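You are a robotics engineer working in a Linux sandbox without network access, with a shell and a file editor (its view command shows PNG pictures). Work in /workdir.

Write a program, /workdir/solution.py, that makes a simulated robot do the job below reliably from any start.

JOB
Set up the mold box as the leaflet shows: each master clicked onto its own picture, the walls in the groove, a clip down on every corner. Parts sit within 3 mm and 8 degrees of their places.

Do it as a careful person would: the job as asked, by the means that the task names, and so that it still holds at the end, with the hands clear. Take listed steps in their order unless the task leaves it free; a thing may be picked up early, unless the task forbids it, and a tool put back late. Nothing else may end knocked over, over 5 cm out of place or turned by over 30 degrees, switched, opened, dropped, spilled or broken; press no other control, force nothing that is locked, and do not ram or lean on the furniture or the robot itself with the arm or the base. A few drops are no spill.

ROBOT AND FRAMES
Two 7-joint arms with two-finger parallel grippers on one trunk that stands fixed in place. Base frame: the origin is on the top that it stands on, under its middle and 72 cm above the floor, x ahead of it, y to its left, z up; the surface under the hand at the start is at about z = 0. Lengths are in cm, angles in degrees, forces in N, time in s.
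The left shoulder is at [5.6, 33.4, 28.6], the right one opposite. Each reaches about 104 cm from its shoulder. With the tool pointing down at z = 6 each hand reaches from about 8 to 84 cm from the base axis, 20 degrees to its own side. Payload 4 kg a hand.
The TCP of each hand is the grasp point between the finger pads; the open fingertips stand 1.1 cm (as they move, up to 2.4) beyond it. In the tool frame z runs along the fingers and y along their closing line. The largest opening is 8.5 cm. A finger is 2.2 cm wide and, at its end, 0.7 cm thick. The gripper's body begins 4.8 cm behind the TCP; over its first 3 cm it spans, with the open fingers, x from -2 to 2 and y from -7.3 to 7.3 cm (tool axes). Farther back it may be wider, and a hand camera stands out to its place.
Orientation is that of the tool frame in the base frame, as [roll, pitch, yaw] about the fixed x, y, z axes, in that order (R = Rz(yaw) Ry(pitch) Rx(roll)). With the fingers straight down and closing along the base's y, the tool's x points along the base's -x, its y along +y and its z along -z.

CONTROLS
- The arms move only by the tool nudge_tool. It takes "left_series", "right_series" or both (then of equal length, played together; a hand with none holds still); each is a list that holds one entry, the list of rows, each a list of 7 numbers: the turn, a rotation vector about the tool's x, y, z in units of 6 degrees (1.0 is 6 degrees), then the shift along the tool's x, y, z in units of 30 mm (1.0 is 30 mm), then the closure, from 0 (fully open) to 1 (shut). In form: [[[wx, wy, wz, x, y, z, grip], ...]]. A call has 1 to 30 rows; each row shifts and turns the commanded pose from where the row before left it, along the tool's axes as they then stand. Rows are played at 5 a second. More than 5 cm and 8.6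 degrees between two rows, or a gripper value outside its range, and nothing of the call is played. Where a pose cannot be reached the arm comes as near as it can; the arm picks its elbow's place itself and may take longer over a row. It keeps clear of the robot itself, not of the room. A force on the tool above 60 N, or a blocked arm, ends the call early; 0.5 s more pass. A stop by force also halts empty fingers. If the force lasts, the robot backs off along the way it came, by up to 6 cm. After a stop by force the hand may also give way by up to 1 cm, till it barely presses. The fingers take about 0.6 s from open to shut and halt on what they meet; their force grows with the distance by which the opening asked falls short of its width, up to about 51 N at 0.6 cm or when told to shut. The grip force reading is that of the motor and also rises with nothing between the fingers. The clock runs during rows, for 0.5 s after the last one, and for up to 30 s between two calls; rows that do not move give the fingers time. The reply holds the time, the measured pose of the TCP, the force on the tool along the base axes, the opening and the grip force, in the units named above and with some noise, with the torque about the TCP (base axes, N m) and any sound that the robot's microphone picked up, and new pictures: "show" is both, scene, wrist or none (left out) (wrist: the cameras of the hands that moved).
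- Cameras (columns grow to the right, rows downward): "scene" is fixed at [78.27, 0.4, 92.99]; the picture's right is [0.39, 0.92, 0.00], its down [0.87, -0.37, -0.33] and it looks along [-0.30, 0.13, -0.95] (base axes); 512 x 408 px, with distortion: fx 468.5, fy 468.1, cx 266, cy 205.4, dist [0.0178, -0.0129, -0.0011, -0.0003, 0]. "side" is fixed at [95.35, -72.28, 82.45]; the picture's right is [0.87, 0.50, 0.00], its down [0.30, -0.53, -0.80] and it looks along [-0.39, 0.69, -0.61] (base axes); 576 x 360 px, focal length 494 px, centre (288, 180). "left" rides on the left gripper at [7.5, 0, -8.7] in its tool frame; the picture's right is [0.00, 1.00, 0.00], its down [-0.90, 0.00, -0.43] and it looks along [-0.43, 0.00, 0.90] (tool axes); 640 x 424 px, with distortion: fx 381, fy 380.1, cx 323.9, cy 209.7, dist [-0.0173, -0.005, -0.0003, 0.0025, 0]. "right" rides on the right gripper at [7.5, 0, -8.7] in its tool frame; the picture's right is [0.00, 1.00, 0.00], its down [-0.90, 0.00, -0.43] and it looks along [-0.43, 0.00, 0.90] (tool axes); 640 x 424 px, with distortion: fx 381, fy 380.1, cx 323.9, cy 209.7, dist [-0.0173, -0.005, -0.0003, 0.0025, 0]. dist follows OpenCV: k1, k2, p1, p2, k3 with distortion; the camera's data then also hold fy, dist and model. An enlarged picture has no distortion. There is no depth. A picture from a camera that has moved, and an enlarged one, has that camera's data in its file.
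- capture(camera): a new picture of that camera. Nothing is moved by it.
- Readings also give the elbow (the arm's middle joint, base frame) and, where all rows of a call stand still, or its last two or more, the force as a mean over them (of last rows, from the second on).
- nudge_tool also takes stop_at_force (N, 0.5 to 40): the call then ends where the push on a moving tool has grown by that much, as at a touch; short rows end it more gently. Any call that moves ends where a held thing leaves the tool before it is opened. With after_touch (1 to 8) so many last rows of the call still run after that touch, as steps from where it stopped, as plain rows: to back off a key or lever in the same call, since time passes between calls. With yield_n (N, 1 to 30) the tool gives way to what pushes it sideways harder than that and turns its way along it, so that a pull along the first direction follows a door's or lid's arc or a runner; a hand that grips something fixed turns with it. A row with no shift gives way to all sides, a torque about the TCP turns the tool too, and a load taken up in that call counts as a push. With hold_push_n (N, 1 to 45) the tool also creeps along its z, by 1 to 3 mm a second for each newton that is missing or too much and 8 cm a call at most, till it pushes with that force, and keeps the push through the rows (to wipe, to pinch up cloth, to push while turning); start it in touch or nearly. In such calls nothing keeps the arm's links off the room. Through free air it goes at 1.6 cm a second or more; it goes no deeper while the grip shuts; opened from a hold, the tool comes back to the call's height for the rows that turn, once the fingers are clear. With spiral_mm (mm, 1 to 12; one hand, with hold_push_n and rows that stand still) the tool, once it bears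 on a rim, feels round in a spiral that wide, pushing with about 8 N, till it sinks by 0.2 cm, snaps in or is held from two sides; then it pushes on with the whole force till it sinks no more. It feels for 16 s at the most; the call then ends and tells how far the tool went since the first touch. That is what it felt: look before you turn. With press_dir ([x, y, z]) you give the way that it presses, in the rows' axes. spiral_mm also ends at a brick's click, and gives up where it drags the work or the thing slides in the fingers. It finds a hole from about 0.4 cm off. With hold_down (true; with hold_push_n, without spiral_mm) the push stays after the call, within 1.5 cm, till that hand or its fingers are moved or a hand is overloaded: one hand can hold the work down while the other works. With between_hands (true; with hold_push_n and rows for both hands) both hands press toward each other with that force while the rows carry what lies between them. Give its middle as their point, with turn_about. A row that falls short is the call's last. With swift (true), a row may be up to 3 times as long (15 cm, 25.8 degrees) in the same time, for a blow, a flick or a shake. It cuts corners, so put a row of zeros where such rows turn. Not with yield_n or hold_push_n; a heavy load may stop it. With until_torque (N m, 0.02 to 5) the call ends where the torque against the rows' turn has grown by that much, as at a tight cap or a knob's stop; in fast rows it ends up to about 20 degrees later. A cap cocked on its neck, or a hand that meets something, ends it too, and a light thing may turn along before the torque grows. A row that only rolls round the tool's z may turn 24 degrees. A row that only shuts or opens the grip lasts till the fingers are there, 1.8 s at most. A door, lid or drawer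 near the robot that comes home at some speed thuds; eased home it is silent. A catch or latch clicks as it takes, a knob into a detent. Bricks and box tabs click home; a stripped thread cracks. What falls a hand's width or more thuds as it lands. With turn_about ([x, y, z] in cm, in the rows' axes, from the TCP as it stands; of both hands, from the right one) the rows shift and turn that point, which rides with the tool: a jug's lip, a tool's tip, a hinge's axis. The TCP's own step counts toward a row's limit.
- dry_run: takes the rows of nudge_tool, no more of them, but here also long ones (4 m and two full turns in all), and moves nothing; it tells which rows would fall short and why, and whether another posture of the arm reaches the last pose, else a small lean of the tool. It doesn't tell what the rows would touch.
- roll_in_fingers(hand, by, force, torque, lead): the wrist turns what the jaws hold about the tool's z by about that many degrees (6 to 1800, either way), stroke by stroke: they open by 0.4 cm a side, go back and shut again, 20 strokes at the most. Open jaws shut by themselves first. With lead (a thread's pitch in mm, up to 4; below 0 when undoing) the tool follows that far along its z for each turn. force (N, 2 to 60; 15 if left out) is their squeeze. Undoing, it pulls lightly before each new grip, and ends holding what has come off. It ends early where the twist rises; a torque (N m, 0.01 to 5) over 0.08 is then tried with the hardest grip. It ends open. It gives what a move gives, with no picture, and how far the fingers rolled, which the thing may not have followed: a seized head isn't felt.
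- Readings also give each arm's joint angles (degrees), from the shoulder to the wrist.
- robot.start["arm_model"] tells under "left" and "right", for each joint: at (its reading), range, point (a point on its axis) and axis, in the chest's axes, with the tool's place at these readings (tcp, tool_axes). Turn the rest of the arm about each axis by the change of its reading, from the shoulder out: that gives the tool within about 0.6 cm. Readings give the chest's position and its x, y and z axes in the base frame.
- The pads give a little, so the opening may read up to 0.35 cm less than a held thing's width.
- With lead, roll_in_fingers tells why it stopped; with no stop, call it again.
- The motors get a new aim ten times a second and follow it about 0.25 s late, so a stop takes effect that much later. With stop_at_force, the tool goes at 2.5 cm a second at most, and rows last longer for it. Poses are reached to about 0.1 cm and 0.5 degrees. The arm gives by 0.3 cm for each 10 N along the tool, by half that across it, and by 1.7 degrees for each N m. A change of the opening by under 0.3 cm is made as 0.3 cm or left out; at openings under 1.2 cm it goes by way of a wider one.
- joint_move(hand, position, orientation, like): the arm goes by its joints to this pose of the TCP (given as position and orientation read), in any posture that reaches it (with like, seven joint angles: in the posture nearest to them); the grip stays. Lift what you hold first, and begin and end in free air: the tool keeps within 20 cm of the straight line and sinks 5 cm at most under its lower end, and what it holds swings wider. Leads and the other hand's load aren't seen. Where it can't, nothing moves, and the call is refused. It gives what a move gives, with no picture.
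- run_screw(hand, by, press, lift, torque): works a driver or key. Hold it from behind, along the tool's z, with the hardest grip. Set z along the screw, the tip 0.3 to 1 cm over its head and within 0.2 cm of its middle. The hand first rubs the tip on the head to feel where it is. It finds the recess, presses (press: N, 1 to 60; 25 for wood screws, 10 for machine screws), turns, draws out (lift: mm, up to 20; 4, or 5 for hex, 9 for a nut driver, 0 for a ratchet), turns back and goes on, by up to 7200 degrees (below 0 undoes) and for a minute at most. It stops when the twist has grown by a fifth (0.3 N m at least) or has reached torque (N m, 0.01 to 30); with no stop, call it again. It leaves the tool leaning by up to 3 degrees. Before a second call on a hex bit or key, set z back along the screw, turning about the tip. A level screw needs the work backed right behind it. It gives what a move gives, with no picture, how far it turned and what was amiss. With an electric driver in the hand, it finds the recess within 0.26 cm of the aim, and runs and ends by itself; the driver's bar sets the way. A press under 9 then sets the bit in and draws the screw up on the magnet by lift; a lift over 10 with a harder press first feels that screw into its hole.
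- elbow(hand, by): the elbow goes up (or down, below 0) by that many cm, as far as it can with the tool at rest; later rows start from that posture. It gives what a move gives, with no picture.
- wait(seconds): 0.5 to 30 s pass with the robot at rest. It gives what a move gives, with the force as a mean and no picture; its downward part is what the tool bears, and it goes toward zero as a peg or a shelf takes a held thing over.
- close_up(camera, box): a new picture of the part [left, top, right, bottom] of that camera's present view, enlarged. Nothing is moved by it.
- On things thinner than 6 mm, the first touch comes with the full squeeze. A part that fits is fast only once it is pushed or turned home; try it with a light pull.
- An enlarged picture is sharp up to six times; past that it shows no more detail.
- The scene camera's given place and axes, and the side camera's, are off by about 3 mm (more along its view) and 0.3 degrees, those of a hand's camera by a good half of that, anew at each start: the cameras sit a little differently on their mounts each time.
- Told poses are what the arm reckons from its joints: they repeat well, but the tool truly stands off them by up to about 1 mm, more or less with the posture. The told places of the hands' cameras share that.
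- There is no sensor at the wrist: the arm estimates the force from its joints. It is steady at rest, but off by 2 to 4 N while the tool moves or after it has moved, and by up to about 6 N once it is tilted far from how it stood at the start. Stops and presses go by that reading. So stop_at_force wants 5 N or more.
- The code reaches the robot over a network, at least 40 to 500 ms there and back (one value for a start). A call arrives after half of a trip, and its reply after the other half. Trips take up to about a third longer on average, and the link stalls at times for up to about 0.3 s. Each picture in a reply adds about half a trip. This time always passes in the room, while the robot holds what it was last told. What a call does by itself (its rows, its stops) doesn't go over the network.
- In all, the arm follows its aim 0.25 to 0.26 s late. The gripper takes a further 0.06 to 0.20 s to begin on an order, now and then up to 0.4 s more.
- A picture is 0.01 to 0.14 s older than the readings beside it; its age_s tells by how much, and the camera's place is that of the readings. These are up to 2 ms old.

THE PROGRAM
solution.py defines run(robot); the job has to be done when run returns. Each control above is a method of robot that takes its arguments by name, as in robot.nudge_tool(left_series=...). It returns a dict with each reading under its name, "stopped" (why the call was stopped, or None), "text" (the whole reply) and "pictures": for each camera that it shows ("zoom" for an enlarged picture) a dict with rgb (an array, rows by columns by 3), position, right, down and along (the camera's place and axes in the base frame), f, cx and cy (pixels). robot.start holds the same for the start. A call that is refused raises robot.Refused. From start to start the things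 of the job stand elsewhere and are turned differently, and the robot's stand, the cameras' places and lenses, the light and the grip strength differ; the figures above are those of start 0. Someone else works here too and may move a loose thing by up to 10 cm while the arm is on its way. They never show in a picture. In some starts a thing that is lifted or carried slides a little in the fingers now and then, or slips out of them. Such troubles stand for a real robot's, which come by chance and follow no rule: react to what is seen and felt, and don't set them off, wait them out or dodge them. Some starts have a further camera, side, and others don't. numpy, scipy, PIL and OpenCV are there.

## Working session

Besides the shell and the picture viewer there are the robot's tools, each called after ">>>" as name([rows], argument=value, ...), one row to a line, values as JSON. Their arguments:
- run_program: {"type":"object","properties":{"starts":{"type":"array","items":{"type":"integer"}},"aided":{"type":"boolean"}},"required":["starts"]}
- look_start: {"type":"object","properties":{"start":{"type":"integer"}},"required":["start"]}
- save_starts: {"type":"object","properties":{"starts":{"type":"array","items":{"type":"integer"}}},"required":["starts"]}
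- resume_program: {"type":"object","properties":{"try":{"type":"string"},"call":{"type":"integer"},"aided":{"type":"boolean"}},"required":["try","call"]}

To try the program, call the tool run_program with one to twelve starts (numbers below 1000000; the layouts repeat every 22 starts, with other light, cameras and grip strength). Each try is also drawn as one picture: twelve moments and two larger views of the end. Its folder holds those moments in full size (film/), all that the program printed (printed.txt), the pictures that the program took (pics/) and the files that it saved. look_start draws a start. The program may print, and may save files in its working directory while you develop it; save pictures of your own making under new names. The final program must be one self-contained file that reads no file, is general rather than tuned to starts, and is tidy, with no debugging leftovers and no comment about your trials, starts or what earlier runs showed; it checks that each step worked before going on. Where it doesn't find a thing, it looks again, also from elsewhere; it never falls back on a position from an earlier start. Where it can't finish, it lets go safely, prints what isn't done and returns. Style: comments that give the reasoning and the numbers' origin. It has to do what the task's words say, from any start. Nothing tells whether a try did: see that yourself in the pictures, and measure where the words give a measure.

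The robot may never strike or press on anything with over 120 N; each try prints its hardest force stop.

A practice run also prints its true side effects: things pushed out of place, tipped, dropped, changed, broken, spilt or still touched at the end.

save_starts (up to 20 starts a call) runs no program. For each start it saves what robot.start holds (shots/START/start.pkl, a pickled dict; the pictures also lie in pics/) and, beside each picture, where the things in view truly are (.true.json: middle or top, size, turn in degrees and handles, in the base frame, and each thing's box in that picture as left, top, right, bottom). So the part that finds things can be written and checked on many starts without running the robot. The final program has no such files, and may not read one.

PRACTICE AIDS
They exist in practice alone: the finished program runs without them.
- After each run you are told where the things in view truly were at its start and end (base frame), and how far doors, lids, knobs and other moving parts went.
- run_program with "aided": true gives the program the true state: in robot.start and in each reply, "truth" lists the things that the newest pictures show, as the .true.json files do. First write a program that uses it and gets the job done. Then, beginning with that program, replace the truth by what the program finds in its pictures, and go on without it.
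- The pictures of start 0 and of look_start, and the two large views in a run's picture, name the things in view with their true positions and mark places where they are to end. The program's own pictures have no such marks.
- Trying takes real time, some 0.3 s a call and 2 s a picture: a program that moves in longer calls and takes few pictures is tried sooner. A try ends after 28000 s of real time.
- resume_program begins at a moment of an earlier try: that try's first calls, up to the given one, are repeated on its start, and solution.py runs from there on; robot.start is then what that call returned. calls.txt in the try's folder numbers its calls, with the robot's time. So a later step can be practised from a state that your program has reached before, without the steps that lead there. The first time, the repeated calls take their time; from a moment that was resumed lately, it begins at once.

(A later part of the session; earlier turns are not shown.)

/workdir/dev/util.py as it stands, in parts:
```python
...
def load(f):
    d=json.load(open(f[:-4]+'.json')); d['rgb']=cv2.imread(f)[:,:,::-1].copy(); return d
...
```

```bash
cd /workdir && grep -v "sight scene\|spot scene\|load0\| plate \|near\|gripped" runs/017_start8/log.txt | cut -c1-215 | awk '/plan long wall/{f=1} f' | head -90
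```

```text
#179 321s plan long wall right 0.1 grip <0.00 0.00 2.64|180.0 0.0 0.0> 0.5 twists 108 125 leans 0 0 
#182 326s sight right long wall ((0.74), <50.43 -18.88 3.40|0.0 -0.0 90.1>, <-0.07 0.03 0.00|0.0 0.0 0.0>) TRUE [50.5, -19.0, 3.4] y90.0 t0 [o048]
#182 326s outline 0.7 <50.38 -18.78 3.40|0.0 -0.0 90.1> [o049]
#193 343s load 0.87 <0.00 0.00 -0.00|-0.0 -0.0 -0.1> 0.48 TRUE [53.9, -0.1, 6.8] y90.0 t0 <53.82 0.07 6.77|-0.1 -0.3 90.1> [o052]
#201 355s lowered long wall 0.01 [-1.4  0.8  3.1] [-0.31 -0.26 -0.02] <-0.03 0.07 -0.00|0.3 0.0 0.0>  
#205 359s sits right long wall 0.94 24 <-0.06 -0.00 0.00|0.0 0.0 -0.0> TRUE [53.9, -0.1, 4.0] y90.0 t0 [o054]
#205 359s SEATED long wall TRUE [53.9, -0.1, 4.0] y90.0 t0 
#206 359s plan long wall right 0.04 grip <0.00 0.00 2.64|180.0 0.0 0.0> 0.5 twists 111 130 leans 0 0 
#209 364s sight right long wall ((0.82), <43.50 -18.91 3.40|0.0 -0.0 90.0>, <-0.08 -0.01 0.00|-0.0 0.0 -0.1>) TRUE [43.5, -19.0, 3.4] y90.0 t0 [o055]
#209 364s outline 0.83 <43.54 -18.93 3.40|0.0 -0.0 90.1> [o056]
#217 378s load 0.85 <0.00 0.01 -0.00|0.0 -0.0 -0.0> 0.48 TRUE [45.5, -0.1, 6.8] y90.0 t0 <45.49 -0.08 6.77|-0.0 -0.1 90.0> [o059]
#225 390s lowered long wall -0.01 [-1.9 -0.6  3.8] [-0.31 -0.2  -0.12] <0.04 0.03 0.00|-0.1 0.0 -0.0>  
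#229 394s sits right long wall 0.87 24 <-0.03 0.05 0.00|0.0 0.0 0.1> TRUE [45.4, 0.0, 4.0] y90.0 t0 [o061]
#229 394s SEATED long wall TRUE [45.4, 0.0, 4.0] y90.0 t0 
#230 394s plan short wall right 0.34 grip <0.00 0.00 2.64|180.0 0.0 0.0> 0.5 twists 232 212 leans 0 0 
#233 400s sight right short wall ((0.75), <43.94 15.56 3.40|0.0 0.0 0.1>, <-0.01 0.10 0.00|0.0 -0.0 0.0>) TRUE [44.0, 15.5, 3.4] y-180.0 t0 [o062]
#233 400s outline 0.91 <43.95 15.55 3.40|0.0 0.0 0.0> [o063]
#241 414s load 0.76 <-0.00 0.01 -0.00|-0.0 -0.0 -0.2> 0.48 TRUE [49.7, -6.0, 10.3] y180.0 t0 <49.70 -5.95 10.84|-0.2 0.2 0.1> [o066]
#245 425s lowered short wall 0.53 [-0.9  0.4  0.3] [-0.06 -0.06  0.05] <0.08 0.02 0.00|-0.3 0.2 -0.1>  
#248 428s load 0.76 <0.00 -0.00 -0.00|-0.0 -0.0 0.0> 0.48 TRUE [49.7, -6.1, 10.2] y180.0 t0 <49.61 -6.00 10.69|-0.1 0.1 0.0> [o068]
#256 440s lowered short wall 5.07 [-0.4 -0.2  0.2] [-0.04 -0.15  0.06] <0.41 0.02 0.00|0.1 0.5 -0.3>  
#259 441s load 0.77 <-0.00 0.01 -0.00|0.0 -0.0 -0.1> 0.48 TRUE [50.0, -6.2, 10.4] y180.0 t2 <49.95 -6.11 10.84|-0.1 0.1 0.1> [o070]
#266 456s lowered short wall 0.59 [-0.8 -0.5  1. ] [-0.09 -0.21 -0.09] <-0.22 -0.05 -0.00|-0.1 -0.4 -0.0>  
#267 458s SETBACK the short wall doesnt go in [(0.0, ), (0.48, )] 
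#270 464s load 0.7 <0.00 -0.00 -0.00|-0.0 0.0 0.1> 0.48 TRUE [50.5, -18.9, 5.9] y-90.0 t2 <50.46 -18.86 6.36|0.0 -0.3 90.1> [o071]
#273 470s rested short wall <0.07 0.08 -0.62|0.1 -0.5 -0.2> TRUE [50.5, -18.9, 3.5] y-90.0 t2 
#286 486s sits right long wall 0.5 28 <-0.00 0.32 0.00|0.0 0.0 -0.0> TRUE [45.3, 0.0, 4.0] y90.0 t4 [o080]
#287 486s sits right long wall 0.59 28 <-0.00 0.02 0.00|0.0 0.0 0.3> TRUE [53.9, -0.1, 4.0] y90.0 t0 [o081]
#290 491s sits right long wall 0.8 25 <0.01 0.32 0.00|0.0 0.0 -0.3> TRUE [45.3, 0.0, 4.0] y90.0 t4 [o083]
#293 496s sits right long wall 0.84 28 <0.02 0.28 0.00|0.0 0.0 -0.2> TRUE [45.3, 0.0, 4.0] y90.0 t4 [o085]
#294 496s plan short wall right 0.0 grip <0.00 0.00 2.64|180.0 0.0 0.0> 0.5 twists 108 213 leans 0 0 
#297 503s sight right short wall ((0.8), <50.48 -19.04 3.40|0.0 -0.0 89.9>, <-0.09 0.02 0.00|-0.0 0.0 -0.1>) TRUE [50.5, -19.1, 3.4] y-90.0 t0 [o086]
#297 503s outline 0.85 <50.43 -19.01 3.40|-0.0 0.0 90.0> [o087]
#306 519s load 0.92 <0.00 0.01 -0.00|0.0 0.0 -0.1> 0.48 TRUE [49.6, -6.1, 10.8] y180.0 t0 <49.54 -6.06 10.76|0.2 -0.1 -0.4> [o090]
#314 536s lowered short wall -0.1 [-1.  -0.1  3.7] [-0.32 -0.23  0.03] <0.04 -0.03 0.00|-0.0 0.1 -0.1>  
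#318 540s sits right short wall 0.94 14 <-0.10 0.03 0.00|0.0 0.0 -0.1> TRUE [49.7, -6.1, 4.0] y180.0 t0 [o092]
#318 540s SEATED short wall TRUE [49.7, -6.1, 4.0] y180.0 t0 
#320 546s plan short wall left 0.37 grip <0.00 0.00 2.64|180.0 0.0 0.0> 0.5 twists 196 212 leans 0 0 
#323 552s sight left short wall ((0.8), <44.14 22.44 3.40|0.0 -0.0 -0.1>, <0.19 0.04 0.00|0.0 0.0 -0.1>) TRUE [44.0, 22.5, 3.4] y-180.0 t0 [o093]
#323 552s outline 0.92 <44.14 22.45 3.40|0.0 -0.0 -0.0> [o094]
#331 565s load 0.84 <-0.00 -0.01 -0.00|0.0 0.0 0.0> 0.48 TRUE [49.5, 6.0, 10.8] y179.0 t0 <49.70 5.94 10.87|-0.4 -0.1 -0.6> [o097]
#339 582s lowered short wall 0.4 [-1.9  0.3  1.4] [ 0.02 -0.16  0.02] <-0.02 0.01 -0.00|-0.2 -0.0 0.0>  
#342 584s load 0.74 <-0.00 -0.01 0.00|0.0 0.0 0.1> 0.48 TRUE [49.6, 5.9, 10.4] y-180.0 t0 <49.79 5.83 10.77|0.2 -0.1 0.1> [o099]
#350 596s lowered short wall 5.15 [-0.3  1.   1.4] [-0.28 -0.13 -0.03] <0.38 -0.08 0.00|-0.2 0.2 -0.2>  
#353 598s load 0.78 <-0.00 0.00 -0.00|-0.0 -0.0 0.0> 0.48 TRUE [49.8, 5.9, 10.4] y180.0 t0 <49.99 5.77 10.75|0.3 0.5 -0.4> [o101]
#361 614s lowered short wall 0.36 [-1.8  0.4  3. ] [-0.01 -0.1   0.16] <-0.25 -0.00 -0.00|0.0 -0.1 -0.2>  
#362 616s SETBACK the short wall doesnt go in [(0.48, ), (1.47, )] 
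#365 621s load 0.77 <-0.00 0.00 -0.00|0.0 0.0 0.0> 0.48 TRUE [43.8, 15.7, 6.0] y-179.0 t0 <43.96 15.58 6.36|-0.1 -0.3 0.3> [o102]
#371 630s rested short wall <-0.01 0.03 -1.79|0.1 -0.1 -0.2> TRUE [43.7, 15.6, 4.8] y-179.0 t0 
#383 646s sits left long wall 0.75 28 <0.02 -0.04 0.00|0.0 0.0 0.4> TRUE [45.3, -0.1, 4.0] y91.0 t0 [o110]
#384 646s sits left long wall 0.54 26 <-0.02 0.03 0.00|0.0 0.0 -0.1> TRUE [53.8, 0.0, 4.0] y90.0 t0 [o111]
#385 646s sits left short wall 0.62 17 <0.04 0.01 0.00|0.0 0.0 -0.1> TRUE [49.6, -6.0, 4.0] y-180.0 t0 [o112]
#386 646s plan short wall left 0.0 grip <0.00 0.00 2.64|180.0 0.0 0.0> 0.5 twists 206 213 leans 0 0 
#389 655s sight left short wall ((0.8), <43.76 15.45 3.40|0.0 0.0 -0.0>, <0.18 -0.01 0.00|0.0 0.0 -0.2>) TRUE [43.6, 15.5, 3.4] y-180.0 t0 [o113]
#389 655s outline 0.91 <43.77 15.46 3.40|-0.0 -0.0 0.0> [o114]
#400 672s load 0.87 <0.00 -0.01 -0.00|0.0 0.0 0.0> 0.48 TRUE [49.5, 5.9, 10.8] y-180.0 t0 <49.63 5.78 10.78|0.1 -0.1 0.4> [o117]
#408 688s lowered short wall -0.02 [-0.3  0.1  5. ] [-0.04 -0.11  0.1 ] <0.02 -0.02 0.00|-0.1 0.1 0.3>  
#412 691s sits left short wall 0.9 14 <0.07 -0.01 0.00|0.0 0.0 -0.1> TRUE [49.5, 5.9, 4.0] y-180.0 t0 [o119]
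#412 691s SEATED short wall TRUE [49.5, 5.9, 4.0] y-180.0 t0 
#413 691s plan clip left 0.0 grip <0.00 0.00 2.30|180.0 -0.0 0.0> 2.6 twists 94 126 leans 0 0 
#416 699s sight left clip ((0.89), <57.70 26.62 1.80|0.0 0.0 -93.9>, <-0.03 0.26 0.00|0.0 0.0 -0.4>) TRUE [57.6, 26.7, 1.8] y86.0 t0 [o120]
#424 708s load 0.84 <-0.18 -0.01 0.25|-0.4 1.0 -0.4> 2.61 TRUE [57.7, 26.7, 1.8] y86.0 t0 <57.77 26.71 1.65|-0.9 -0.7 -93.4> [o122]
#428 715s load 0.85 <0.00 -0.01 0.00|0.0 -0.0 -0.0> 2.61 TRUE [45.3, 5.8, 9.3] y90.0 t1 <45.42 5.80 9.15|-0.3 -0.0 -89.5> [o124]
#433 723s lowered clip 0.14 [-1.4  0.5  1.6] [ 0.  -0.1  0.1] <-0.07 -0.04 0.00|-0.2 0.1 -0.0>  
#437 727s sits left clip 0.88 16 <-0.05 -0.05 0.00|0.0 0.0 0.1> TRUE [45.2, 6.0, 6.2] y91.0 t0 [o126]
#441 734s touch [ 0.05 -0.06 -0.03] [-1.6  0.5  2.1] 
#443 737s press 2 [-0.06 -0.03 -0.08] [-1.4 -0.7 14.7] False 
#444 739s SEATED clip TRUE [45.2, 6.0, 6.2] y91.0 t0 
#445 739s plan clip left 0.02 grip <0.00 0.00 2.30|0.0 180.0 0.0> 2.6 twists 200 136 leans 0 0 
#448 745s sight left clip ((0.89), <55.84 12.39 1.80|-0.0 0.0 176.7>, <-0.27 0.12 0.00|0.0 0.0 0.1>) TRUE [55.7, 12.5, 1.8] y-3.0 t0 [o127]
#454 752s load 0.9 <-0.14 -0.01 0.14|-0.1 -1.5 -0.0> 2.61 TRUE [55.7, 12.5, 1.8] y-3.0 t0 <55.74 12.43 1.70|2.2 -0.1 176.5> [o129]
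#458 758s load 0.88 <0.00 0.00 -0.00|0.0 -0.0 0.2> 2.61 TRUE [45.3, -6.1, 9.3] y-89.0 t2 <45.40 -6.23 9.15|-0.2 0.0 90.3> [o131]
#464 768s lowered clip 0.35 [-3.  -0.7  0.7] [ 0.16 -0.49  0.2 ] <-0.04 0.01 -0.00|0.1 0.1 0.1>  
#468 772s sits left clip 0.88 16 <-0.08 0.03 0.00|0.0 0.0 0.1> TRUE [45.3, -6.1, 6.2] y-89.0 t0 [o133]
#472 779s touch [ 0.06  0.   -0.04] [-2.1  0.2  6.8] 
#473 780s press 1 [ 0.03  0.   -0.05] [-1.8 -0.3 13.5] False 
#474 782s SEATED clip TRUE [45.3, -6.1, 6.2] y-89.0 t0 
#476 787s plan clip right 0.31 grip <0.00 0.00 2.30|127.3 127.3 0.0> 2.6 twists 167 209 leans 0 0 
#479 793s sight right clip ((0.87), <37.85 0.29 1.80|-0.0 0.0 -30.6>, <-0.06 0.01 0.00|-0.0 0.0 0.2>) TRUE [37.9, 0.2, 1.8] y59.0 t0 [o134]
#490 806s load 0.89 <-0.32 0.00 0.42|1.0 -3.1 0.4> 2.61 TRUE [37.9, 0.2, 1.8] y59.0 t0 <37.74 0.07 1.55|-2.8 1.5 -31.5> [o136]
#494 813s load 0.89 <0.00 0.01 -0.00|0.0 -0.0 0.0> 2.61 TRUE [54.0, -6.0, 9.4] y91.0 t3 <54.00 -6.12 9.12|0.3 -0.0 0.3> [o138]
#502 826s lowered clip 0.27 [ 0.4  0.8 -1.6] [-0.13  0.06  0.07] <0.04 0.03 0.00|0.0 -0.1 -0.4>  
#506 829s sits right clip 0.88 16 <0.02 0.21 0.00|0.0 0.0 0.6> TRUE [53.9, -5.8, 6.2] y91.0 t1 [o140]
#510 836s touch [-0.02  0.06 -0.09] [-0.6  0.6  2.7] 
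#512 839s press 2 [-0.06 -0.   -0.12] [ 0.2  0.6 15.9] False 
#513 841s SEATED clip TRUE [53.7, -5.9, 6.2] y91.0 t0 
#514 841s plan clip right 0.38 grip <0.00 0.00 2.30|0.0 180.0 0.0> 2.6 twists 135 219 leans 0 0 
#517 846s sight right clip ((0.9), <35.41 13.31 1.80|-0.0 -0.0 -76.4>, <-0.15 -0.05 0.00|-0.0 -0.0 0.4>) TRUE [35.5, 13.2, 1.8] y-167.0 t0 [o141]
#523 853s load 0.89 <-0.26 0.01 0.33|0.5 -2.9 0.4> 2.61 TRUE [35.5, 13.2, 1.8] y-166.0 t0 <35.52 13.11 1.57|-2.6 -2.1 -76.9> [o143]
#527 860s load 0.89 <0.00 0.01 -0.00|0.0 -0.0 0.1> 2.61 TRUE [53.7, 6.1, 9.5] y-179.0 t3 <53.64 6.01 9.21|-0.0 -0.0 -89.9> [o145]
```

```bash
cd /workdir && grep -n "load0" runs/017_start8/log.txt | tail -8; dev/m 4 470 017_start8:66,90,97,99,52,59,136,135; cp view/a.png view/b.png;  dev/m 4 470 017_start3:43,44,78,79,106,76,90,22; ls runs/017_start8/pics | sed -n '150,160p'
```

```text
190:#424 708s load0 0.69 0.84 
193:#428 715s load0 0.85 0.85 
205:#454 752s load0 0.83 0.9 
208:#458 758s load0 0.88 0.9 
220:#490 806s load0 0.79 0.89 
223:#494 813s load0 0.89 0.9 
235:#523 853s load0 0.73 0.89 
238:#527 860s load0 0.89 0.9 
278_zoom.png
279_zoom.json
279_zoom.png
285_zoom.json
285_zoom.png
286_zoom.json
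286_zoom.png
297_zoom.json
297_zoom.png
298_zoom.json
298_zoom.png
```

View /workdir/view/b.png

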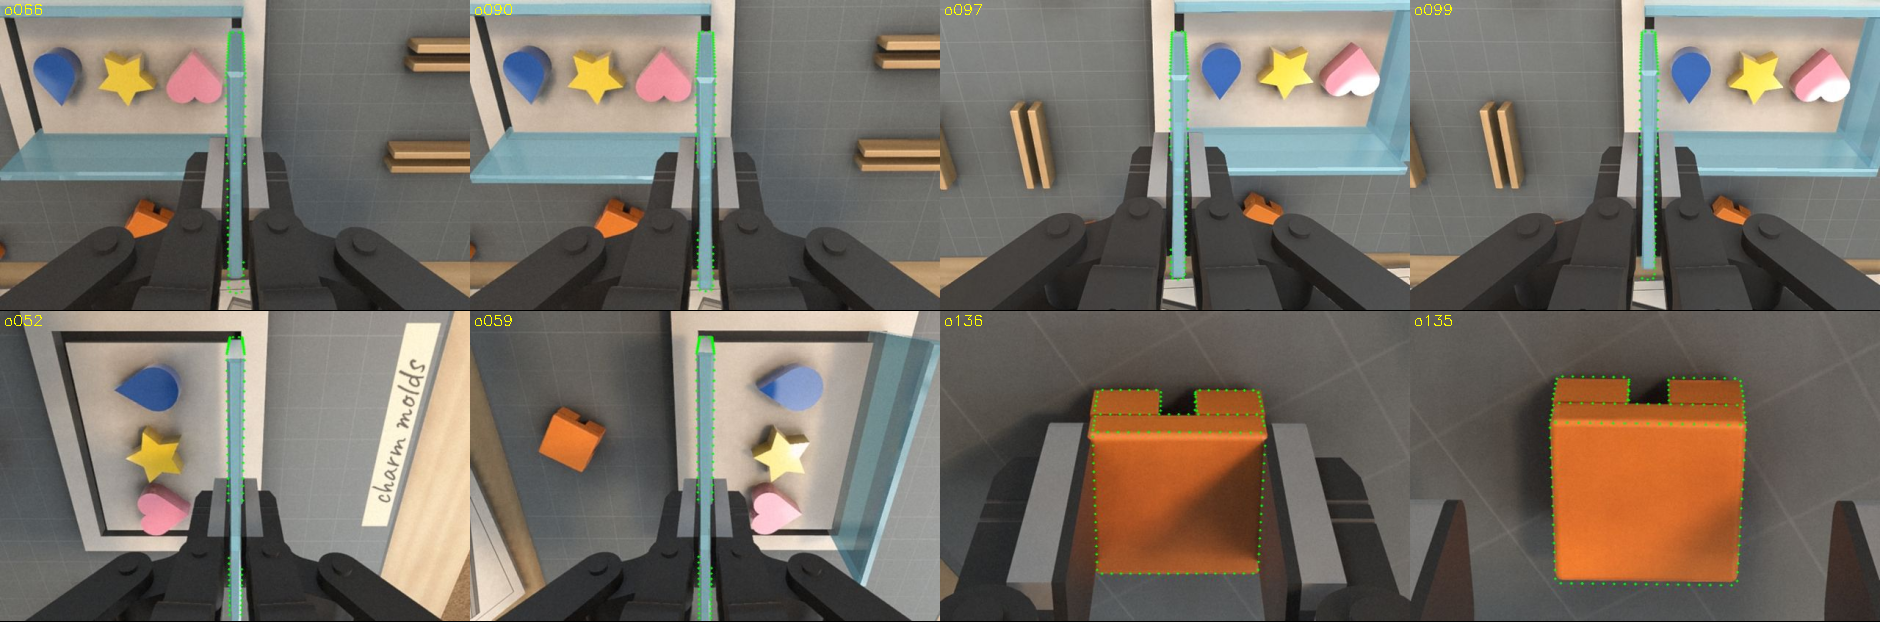

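View /workdir/view/a.png

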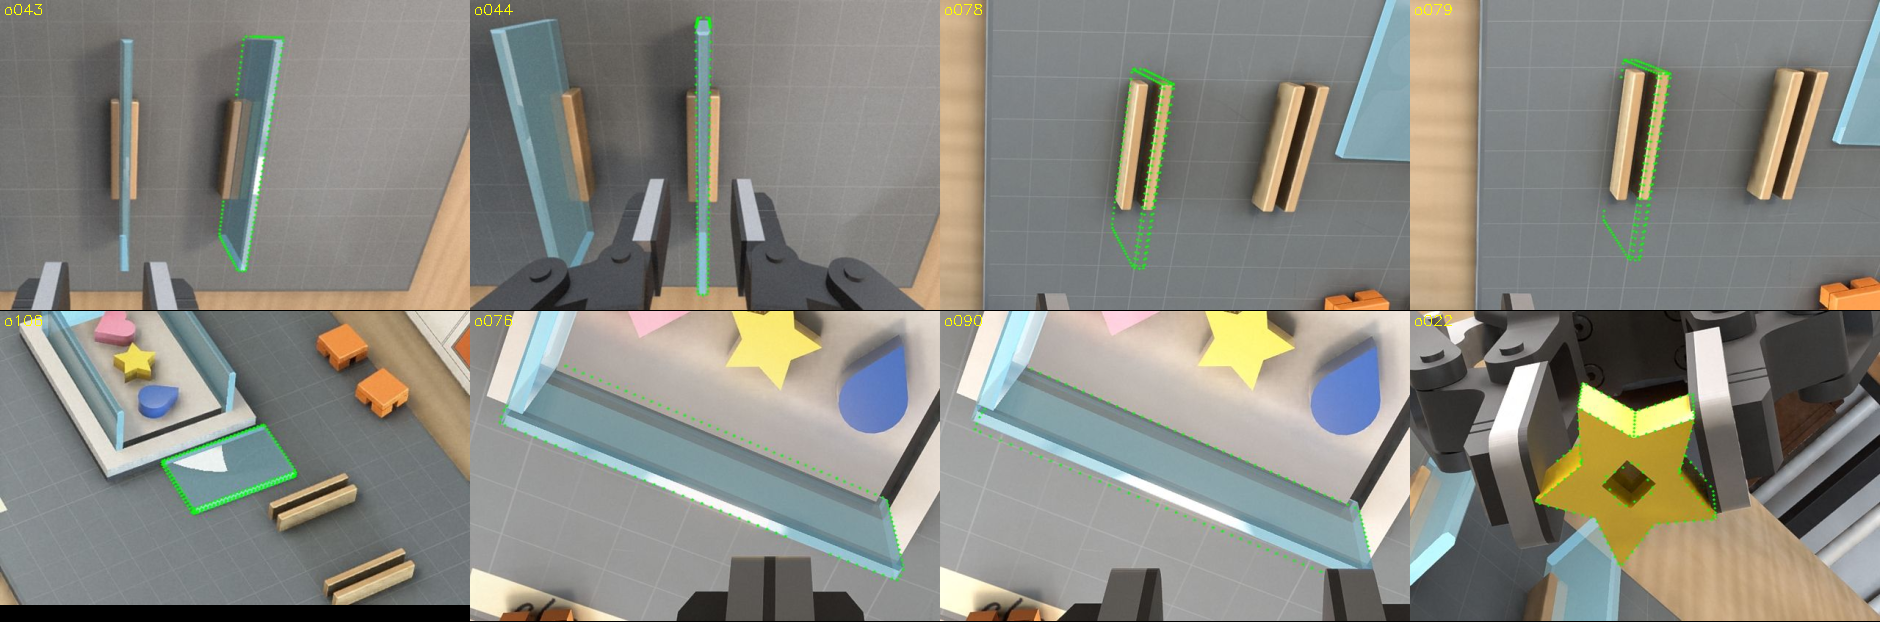

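```bash
cd /workdir && cat > /tmp/c.py <<'EOF'
import cv2,numpy as np,json
ims=[]
for r,n in [('017_start8',241),('017_start8',306),('017_start8',193),('017_start8',217),('017_start3',166),('017_start3',201),('017_start3',160),('017_start3',216)]:
    import glob
    f=sorted(glob.glob(f'runs/{r}/pics/*_zoom.png'),key=lambda f:abs(int(f.split('/')[-1][:3])-n))[0]
    im=cv2.imread(f); j=json.load(open(f[:-4]+'.json')); print(f,im.shape,j['f'],j['cx'],j['cy'])
    cx=int(j['cx']); ims.append(cv2.resize(im[:,max(cx-45,0):cx+45],None,fx=2.5,fy=2.5,interpolation=cv2.INTER_CUBIC))
H=max(i.shape[0] for i in ims)
cv2.imwrite('view/a.png',np.hstack([np.pad(i,((0,H-i.shape[0]),(0,4),(0,0))) for i in ims]))
EOF
python /tmp/c.py
```

```text
runs/017_start8/pics/240_zoom.png (422, 640, 3) 455.4 317.7 201.5
runs/017_start8/pics/310_zoom.png (422, 640, 3) 506.8 321.5 134.5
runs/017_start8/pics/189_zoom.png (422, 640, 3) 1249.8 325.2 12.1
runs/017_start8/pics/218_zoom.png (422, 640, 3) 456.7 321.2 202.1
runs/017_start3/pics/172_zoom.png (422, 640, 3) 467.6 323.4 262.3
runs/017_start3/pics/197_zoom.png (422, 640, 3) 415.6 320.7 186.2
runs/017_start3/pics/159_zoom.png (422, 640, 3) 1269.8 328.6 2.1
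runs/017_start3/pics/221_zoom.png (422, 640, 3) 425.0 375.6 240.1
```

View /workdir/view/a.png

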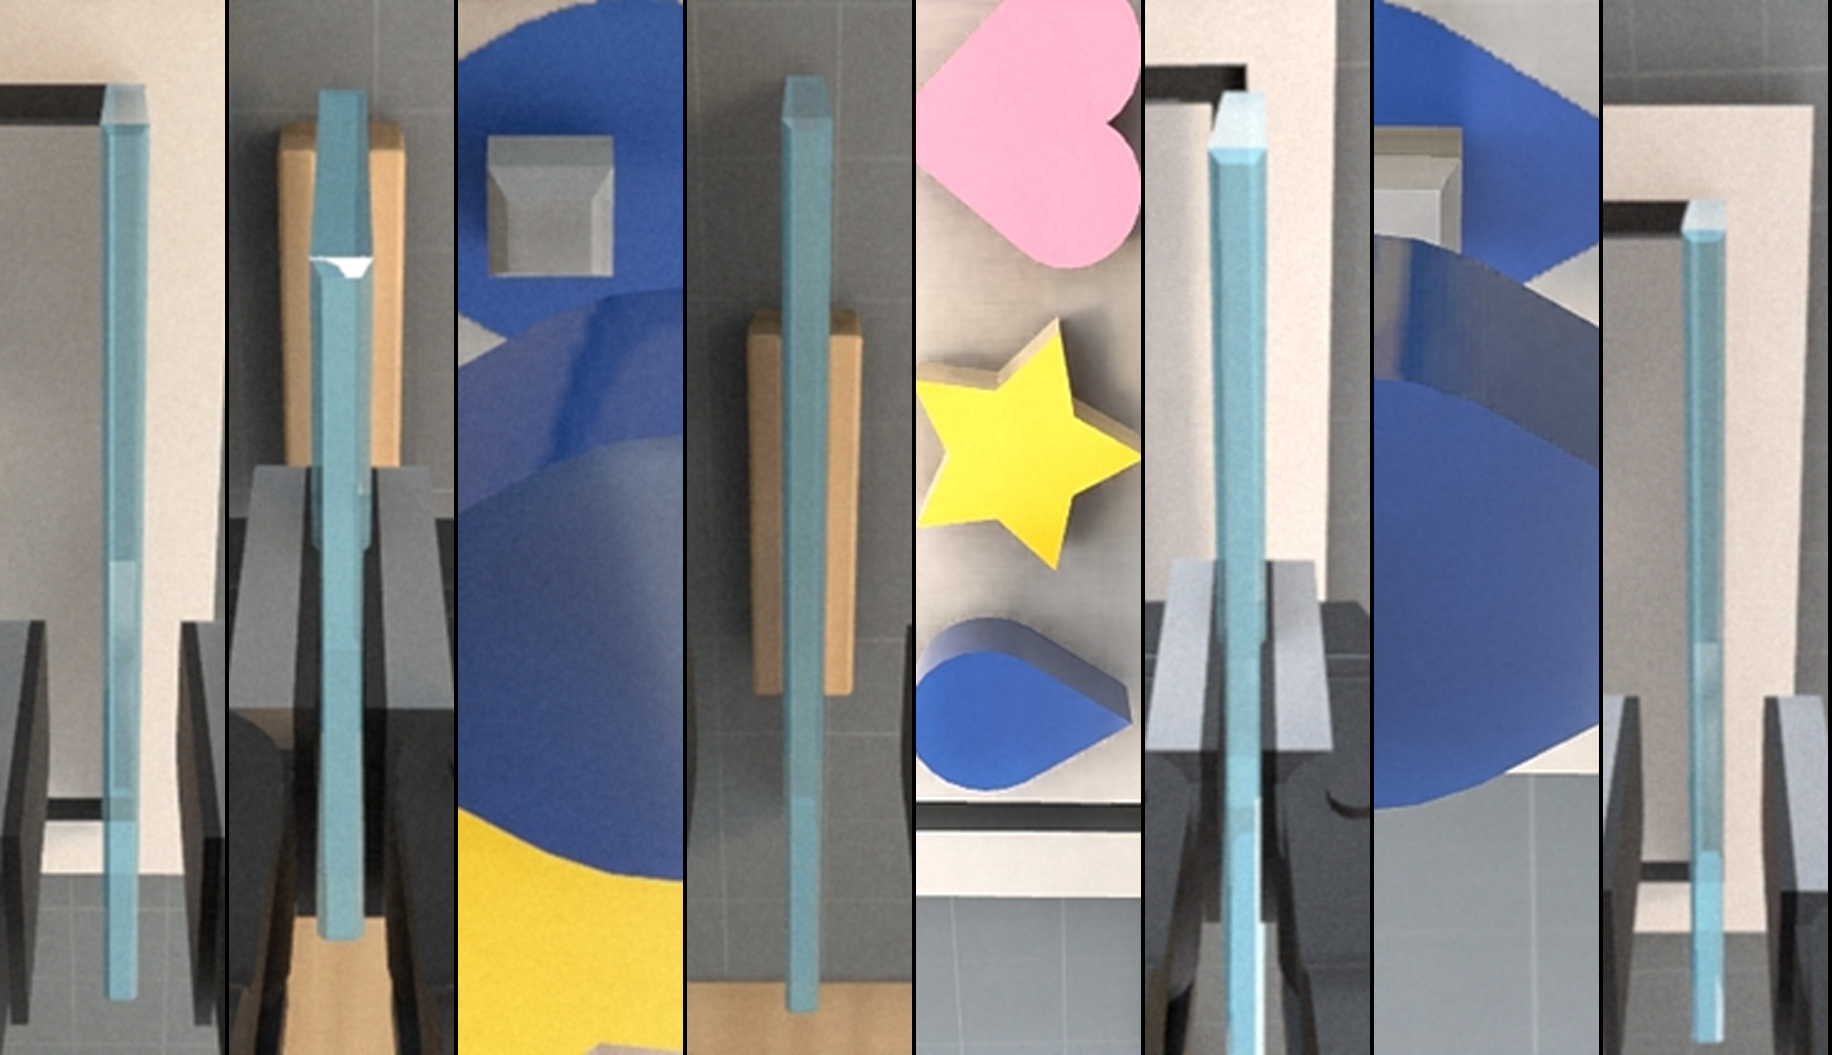

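```bash
cd /workdir; wc -l src/*; cat src/00_head.py src/10_pose.py src/20_shapes.py
```

```text
   14 src/00_head.py
  117 src/10_pose.py
  175 src/20_shapes.py
  284 src/30_vision.py
  224 src/40_robot.py
  197 src/50_bench.py
   85 src/60_grips.py
  213 src/70_survey.py
  528 src/80_job.py
 1837 total
"""Set up the mold box: masters onto their pegs, walls into the groove, clips on the corners.

Everything is located by fitting the edges of small 3-D models to pictures. Lengths are in
cm and angles in degrees; a part's frame sits in its middle, with z up when it is upright.
"""
import collections
import contextlib
import copy
import itertools

import cv2
import numpy as np
from scipy.spatial.transform import Rotation


# ---------------------------------------------------------------------------------- poses

X, Y, Z = np.eye(3)
DOWN = np.diag([-1.0, 1.0, -1.0])  # the tool's axes with the fingers down, closing along y


def unit(v):
    return v / np.maximum(np.linalg.norm(v, axis=-1, keepdims=True), 1e-12)


def turn(vector):
    """The rotation matrix of a rotation vector in degrees."""
    return Rotation.from_rotvec(vector, degrees=True).as_matrix()


def turn_vector(R):
    return Rotation.from_matrix(R).as_rotvec(degrees=True)


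def angle_between(a, b):
    return np.degrees(np.arccos(np.clip(unit(a) @ unit(b), -1, 1)))


def swing(a, b):
    """The rotation vector that takes direction a to direction b by the shortest way."""
    axis = np.cross(a, b)
    if np.linalg.norm(axis) < 1e-9:
        axis = np.cross(a, X if abs(unit(a)[0]) < 0.9 else Y)
    return unit(axis) * angle_between(a, b)


def heading(v):
    return np.degrees(np.arctan2(v[1], v[0]))


class Pose:
    """A rigid placement; a @ b chains two of them, and pose(points) maps points."""

    def __init__(self, p=(0, 0, 0), R=np.eye(3)):
        self.p, self.R = np.array(p, float), np.array(R, float)

    def __matmul__(self, other):
        return Pose(self(other.p), self.R @ other.R)

    def __call__(self, points):
        return np.asarray(points, float) @ self.R.T + self.p

    def inverse(self):
        return Pose(-self.R.T @ self.p, self.R.T)

    def shifted(self, step):
        return Pose(self.p + step, self.R)

    def raised(self, height):
        """The pose, lifted to this height if it is lower."""
        return self.shifted(max(height - self.p[2], 0) * Z)

    def tilt(self):
        return angle_between(self.R[:, 2], Z)

    def levelled(self):
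        return Pose(self.p, turn(swing(self.R[:, 2], Z)) @ self.R)


def flat(x, y, z, yaw=0.0):
    return Pose((x, y, z), turn(yaw * Z))


def turned(a, b):
    """The angle between two poses."""
    return np.degrees(np.arccos(np.clip((np.trace(a.R.T @ b.R) - 1) / 2, -1, 1)))


def mean_pose(poses):
    return Pose(np.mean([pose.p for pose in poses], 0), Rotation.from_matrix([pose.R for pose in poses]).mean().as_matrix())


class Box:
    """An oriented box, as an obstacle or as something that hides edges."""

    def __init__(self, pose, half):
        self.pose, self.half = pose, np.array(half, float)

    @staticmethod
    def between(low, high):
        low, high = np.array(low, float), np.array(high, float)
        return Box(Pose((low + high) / 2), abs(high - low) / 2)

    def moved(self, pose):
        return Box(pose @ self.pose, self.half)

    def hides(self, points, eye):
        """For each point, whether the box cuts its line of sight from the eye."""
        back = self.pose.inverse()
        start = back(eye)
        ray = back(points) - start
        ray[abs(ray) < 1e-9] = 1e-9
        a, b = (-self.half - start) / ray, (self.half - start) / ray
        enter, leave = np.minimum(a, b).max(1), np.maximum(a, b).min(1)
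        return (enter < leave) & (enter < 1) & (leave > 0)


def moved(boxes, pose):
    return [box.moved(pose) for box in boxes]


def gap(ours, theirs):
    """A lower bound of the least distance between two sets of boxes (separating axes)."""
    Ra, pa, ha = (np.array(v)[:, None] for v in zip(*[(b.pose.R.T, b.pose.p, b.half) for b in ours]))
    Rb, pb, hb = (np.array(v)[None] for v in zip(*[(b.pose.R.T, b.pose.p, b.half) for b in theirs]))
    Ra, Rb = np.broadcast_arrays(Ra, Rb)
    crossed = np.cross(Ra[:, :, :, None], Rb[:, :, None]).reshape(*Ra.shape[:2], 9, 3)
    axes = np.concatenate([Ra, Rb, unit(crossed + 1e-9 * Z)], axis=2)
    reach = sum((abs(axes @ R.swapaxes(2, 3)) * h[:, :, None]).sum(3) for R, h in ((Ra, ha), (Rb, hb)))
    return (abs(axes @ (pb - pa)[..., None])[..., 0] - reach).max(2).min()


# --------------------------------------------------------------------------------- models
# All sizes were measured in enlarged pictures from a calibrated hand camera.

BOARD_HALF, BOARD_TOP = (30, 16), 1.0  # the board lies on the table, whose top is z = 0
PLATE_HALF, PLATE_TOP = (7.5, 5.75), 2.4
GROOVE_X, GROOVE_Y = 6.0, 4.25  # the groove's middle lines
GROOVE_HALF, GROOVE_DEPTH = 0.27, 0.8
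PEG_X = {"heart": -3.7, "star": 0.0, "drop": 3.7}
PEG_HEIGHT = 0.5
SOCKET_HALF = 0.315
MASTER_HALF = 0.55
WALL_HALF = 2.4
CLIP_HALF, CLIP_SLOT = 0.8, 1.0  # half its height; the depth of its crossed slots


def rectangle(a, b, centre=(0, 0)):
    return np.array([(a, b), (-a, b), (-a, -b), (a, -b)], float) + centre


def arc(centre, radius, start, end):
    a = np.radians(np.linspace(start, end, int(abs(end - start) / 14) + 1))
    return np.c_[np.cos(a), np.sin(a)] * radius + centre


def heart_outline():
    lobe = arc((0.69, 0.535), 0.815, -41.0, 147.8)
    return np.vstack([[(0, -1.5)], lobe, lobe[-2::-1] * (-1, 1)])


def star_outline():
    a = np.radians(90 + 36 * np.arange(10))
    return np.c_[np.cos(a), np.sin(a)] * np.tile([1.58, 0.845], 5)[:, None]


def drop_outline():
    return np.vstack([[(0, 1.6)], arc((0, -0.4), 1.08, 147.3, 392.7)])


def ring(outline, z):
    return np.c_[outline, np.full(len(outline), z)]


def loft(*rings):
    """The edges (start, end, normal, normal) of a solid through rings that run anticlockwise
    and are listed from the bottom up."""
    n = len(rings[0])
    sides = [unit(np.cross(np.roll(a, -1, 0) - a, b - a)) for a, b in zip(rings, rings[1:])]
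    faces = [np.tile(-Z, (n, 1)), *sides, np.tile(Z, (n, 1))]
    edges = []
    for k, a in enumerate(rings):
        edges += zip(a, np.roll(a, -1, 0), faces[k], faces[k + 1])
    for a, b, side in zip(rings, rings[1:], sides):
        edges += zip(a, b, side, np.roll(side, 1, 0))
    return edges


def drawn(outline, z, normal=Z):
    """The edges of a figure in a level face."""
    points = ring(outline, z)
    return [(a, b, normal, normal) for a, b in zip(points, np.roll(points, -1, 0))]


class Shape:
    """Points along a thing's edges, and the prisms (outline, bottom, top) that it is made of."""

    CELL = 0.04  # the grid on which the thing hides its own edges
    ROUND = np.cos(np.radians(25))  # faces that meet at a flatter angle form a curved side

    def __init__(self, edges, prisms=(), spacing=0.15, symmetry=(np.eye(3),)):
        rows = []
        for a, b, n1, n2 in edges:
            length = np.linalg.norm(b - a)
            count = max(1, round(length / spacing))
            rows += [(a + (b - a) * (i + 0.5) / count, (b - a) / length, n1, n2, length / count)
                     for i in range(count)]
        self.points, self.tangents, self.n1, self.n2, self.lengths = map(np.array, zip(*rows))
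        meet = (self.n1 * self.n2).sum(1)
        self.curved = (meet > self.ROUND) & (meet < 0.9999)
        self.corners = np.array([p for edge in edges for p in edge[:2]])
        self.box = Box.between(self.corners.min(0), self.corners.max(0))
        self.radius = np.linalg.norm(self.corners, axis=1).max()
        self.symmetry = symmetry
        self.solid = None
        if prisms:
            self.cells = int(self.radius / self.CELL) + 2
            self.solid = np.zeros((2 * self.cells,) * 3, bool)
            for outline, bottom, top in prisms:
                layer = np.zeros(self.solid.shape[:2], np.uint8)
                cv2.fillPoly(layer, [self.cell(outline)[:, ::-1].astype(np.int32)], 1)
                # Shrunk by a cell, so that a face doesn't hide its own edges.
                layer = cv2.erode(layer, np.ones((3, 3), np.uint8)) > 0
                self.solid[layer, self.cell(bottom) + 1:self.cell(top)] = True

    def cell(self, points):
        return np.clip(np.floor(np.divide(points, self.CELL)).astype(int) + self.cells,
                       0, 2 * self.cells - 1)

    def visible(self, eye):
        """Which edge points show from an eye given in the thing's frame."""
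        rays = unit(eye - self.points)
        a, b = (rays * self.n1).sum(1), (rays * self.n2).sum(1)
        seen = np.where(self.curved, a * b < 0, np.maximum(a, b) > 0.02)
        if self.solid is not None:
            steps = np.arange(0.1, 1.5 * self.radius, 0.14)[:, None, None]
            seen[seen] = ~self.solid[tuple(self.cell(self.points[seen] + steps * rays[seen]).T)].any(1)
        return seen

    def silhouette(self):
        """The same thing without the edges inside its outline."""
        shape = copy.copy(self)
        shape.curved = np.ones_like(self.curved)
        return shape

    def nearest_twin(self, pose, other):
        """Of the poses in which the thing looks the same, the one turned most like the other."""
        return max((Pose(pose.p, pose.R @ S) for S in self.symmetry),
                   key=lambda twin: np.trace(twin.R.T @ other.R))


def turns_about_z(count):
    return [turn(360 / count * i * Z) for i in range(count)]


def master_shape(outline, socket=True, symmetry=1):
    edges = loft(ring(outline, -MASTER_HALF), ring(outline, MASTER_HALF))
    if socket:
        edges += drawn(rectangle(SOCKET_HALF, SOCKET_HALF), -MASTER_HALF, -Z)
    return Shape(edges, [(outline, -MASTER_HALF, MASTER_HALF)], symmetry=turns_about_z(symmetry))


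def clip_shape():
    """A square cap with rounded edges, on four chamfered legs."""
    roof = CLIP_SLOT - CLIP_HALF
    edges = loft(ring(rectangle(1.28, 1.28), roof), ring(rectangle(1.28, 1.28), CLIP_HALF - 0.03))
    prisms = [(rectangle(1.3, 1.3), roof, CLIP_HALF)]
    for centre in rectangle(0.79, 0.79):
        leg = rectangle(0.51, 0.51, centre)
        foot = rectangle(0.31, 0.31, centre)
        edges += [edge for edge in loft(ring(foot, -CLIP_HALF), ring(leg, 0.2 - CLIP_HALF), ring(leg, roof))
                  if edge[3][2] < 0.5]  # but not the leg's top, which lies against the cap
        prisms += [(leg, 0.2 - CLIP_HALF, roof), (foot, -CLIP_HALF, 0)]
    return Shape(edges, prisms, symmetry=turns_about_z(4))


def wall_shape(half_length):
    """A pane 5 mm thick, chamfered all round at the bottom and along its sides at the top."""
    levels = [(half_length - 0.15, 0.1, -WALL_HALF), (half_length, 0.25, 0.15 - WALL_HALF),
              (half_length, 0.25, WALL_HALF - 0.1), (half_length, 0.15, WALL_HALF)]
    return Shape(loft(*[ring(rectangle(a, b), z) for a, b, z in levels]), spacing=0.3, symmetry=turns_about_z(2))


def plate_shape():
    """The rim, both lips of the groove and the three pictures; the frame is in the top face."""
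    edges = drawn(rectangle(*PLATE_HALF), 0)
    for lip in (-GROOVE_HALF, GROOVE_HALF):
        edges += drawn(rectangle(GROOVE_X + lip, GROOVE_Y + lip), 0)
    for name, outline in OUTLINES.items():
        edges += drawn(0.985 * outline + (PEG_X[name], 0), 0)
    return Shape(edges, spacing=0.3)


OUTLINES = {"heart": heart_outline(), "star": star_outline(), "drop": drop_outline()}
SHAPES = {
    "heart": master_shape(OUTLINES["heart"]),
    "star": master_shape(OUTLINES["star"], symmetry=5),
    "drop": master_shape(OUTLINES["drop"]),
    "clip": clip_shape(),
    "long wall": wall_shape(6.25),
    "short wall": wall_shape(3.95),
}
PLATE = plate_shape()
SOCKET = Shape(drawn(rectangle(SOCKET_HALF, SOCKET_HALF), -MASTER_HALF, -Z), spacing=0.05)
BOARD = Shape(loft(*[ring(rectangle(*BOARD_HALF), z) for z in (-BOARD_TOP, 0)]), spacing=1.5)
```

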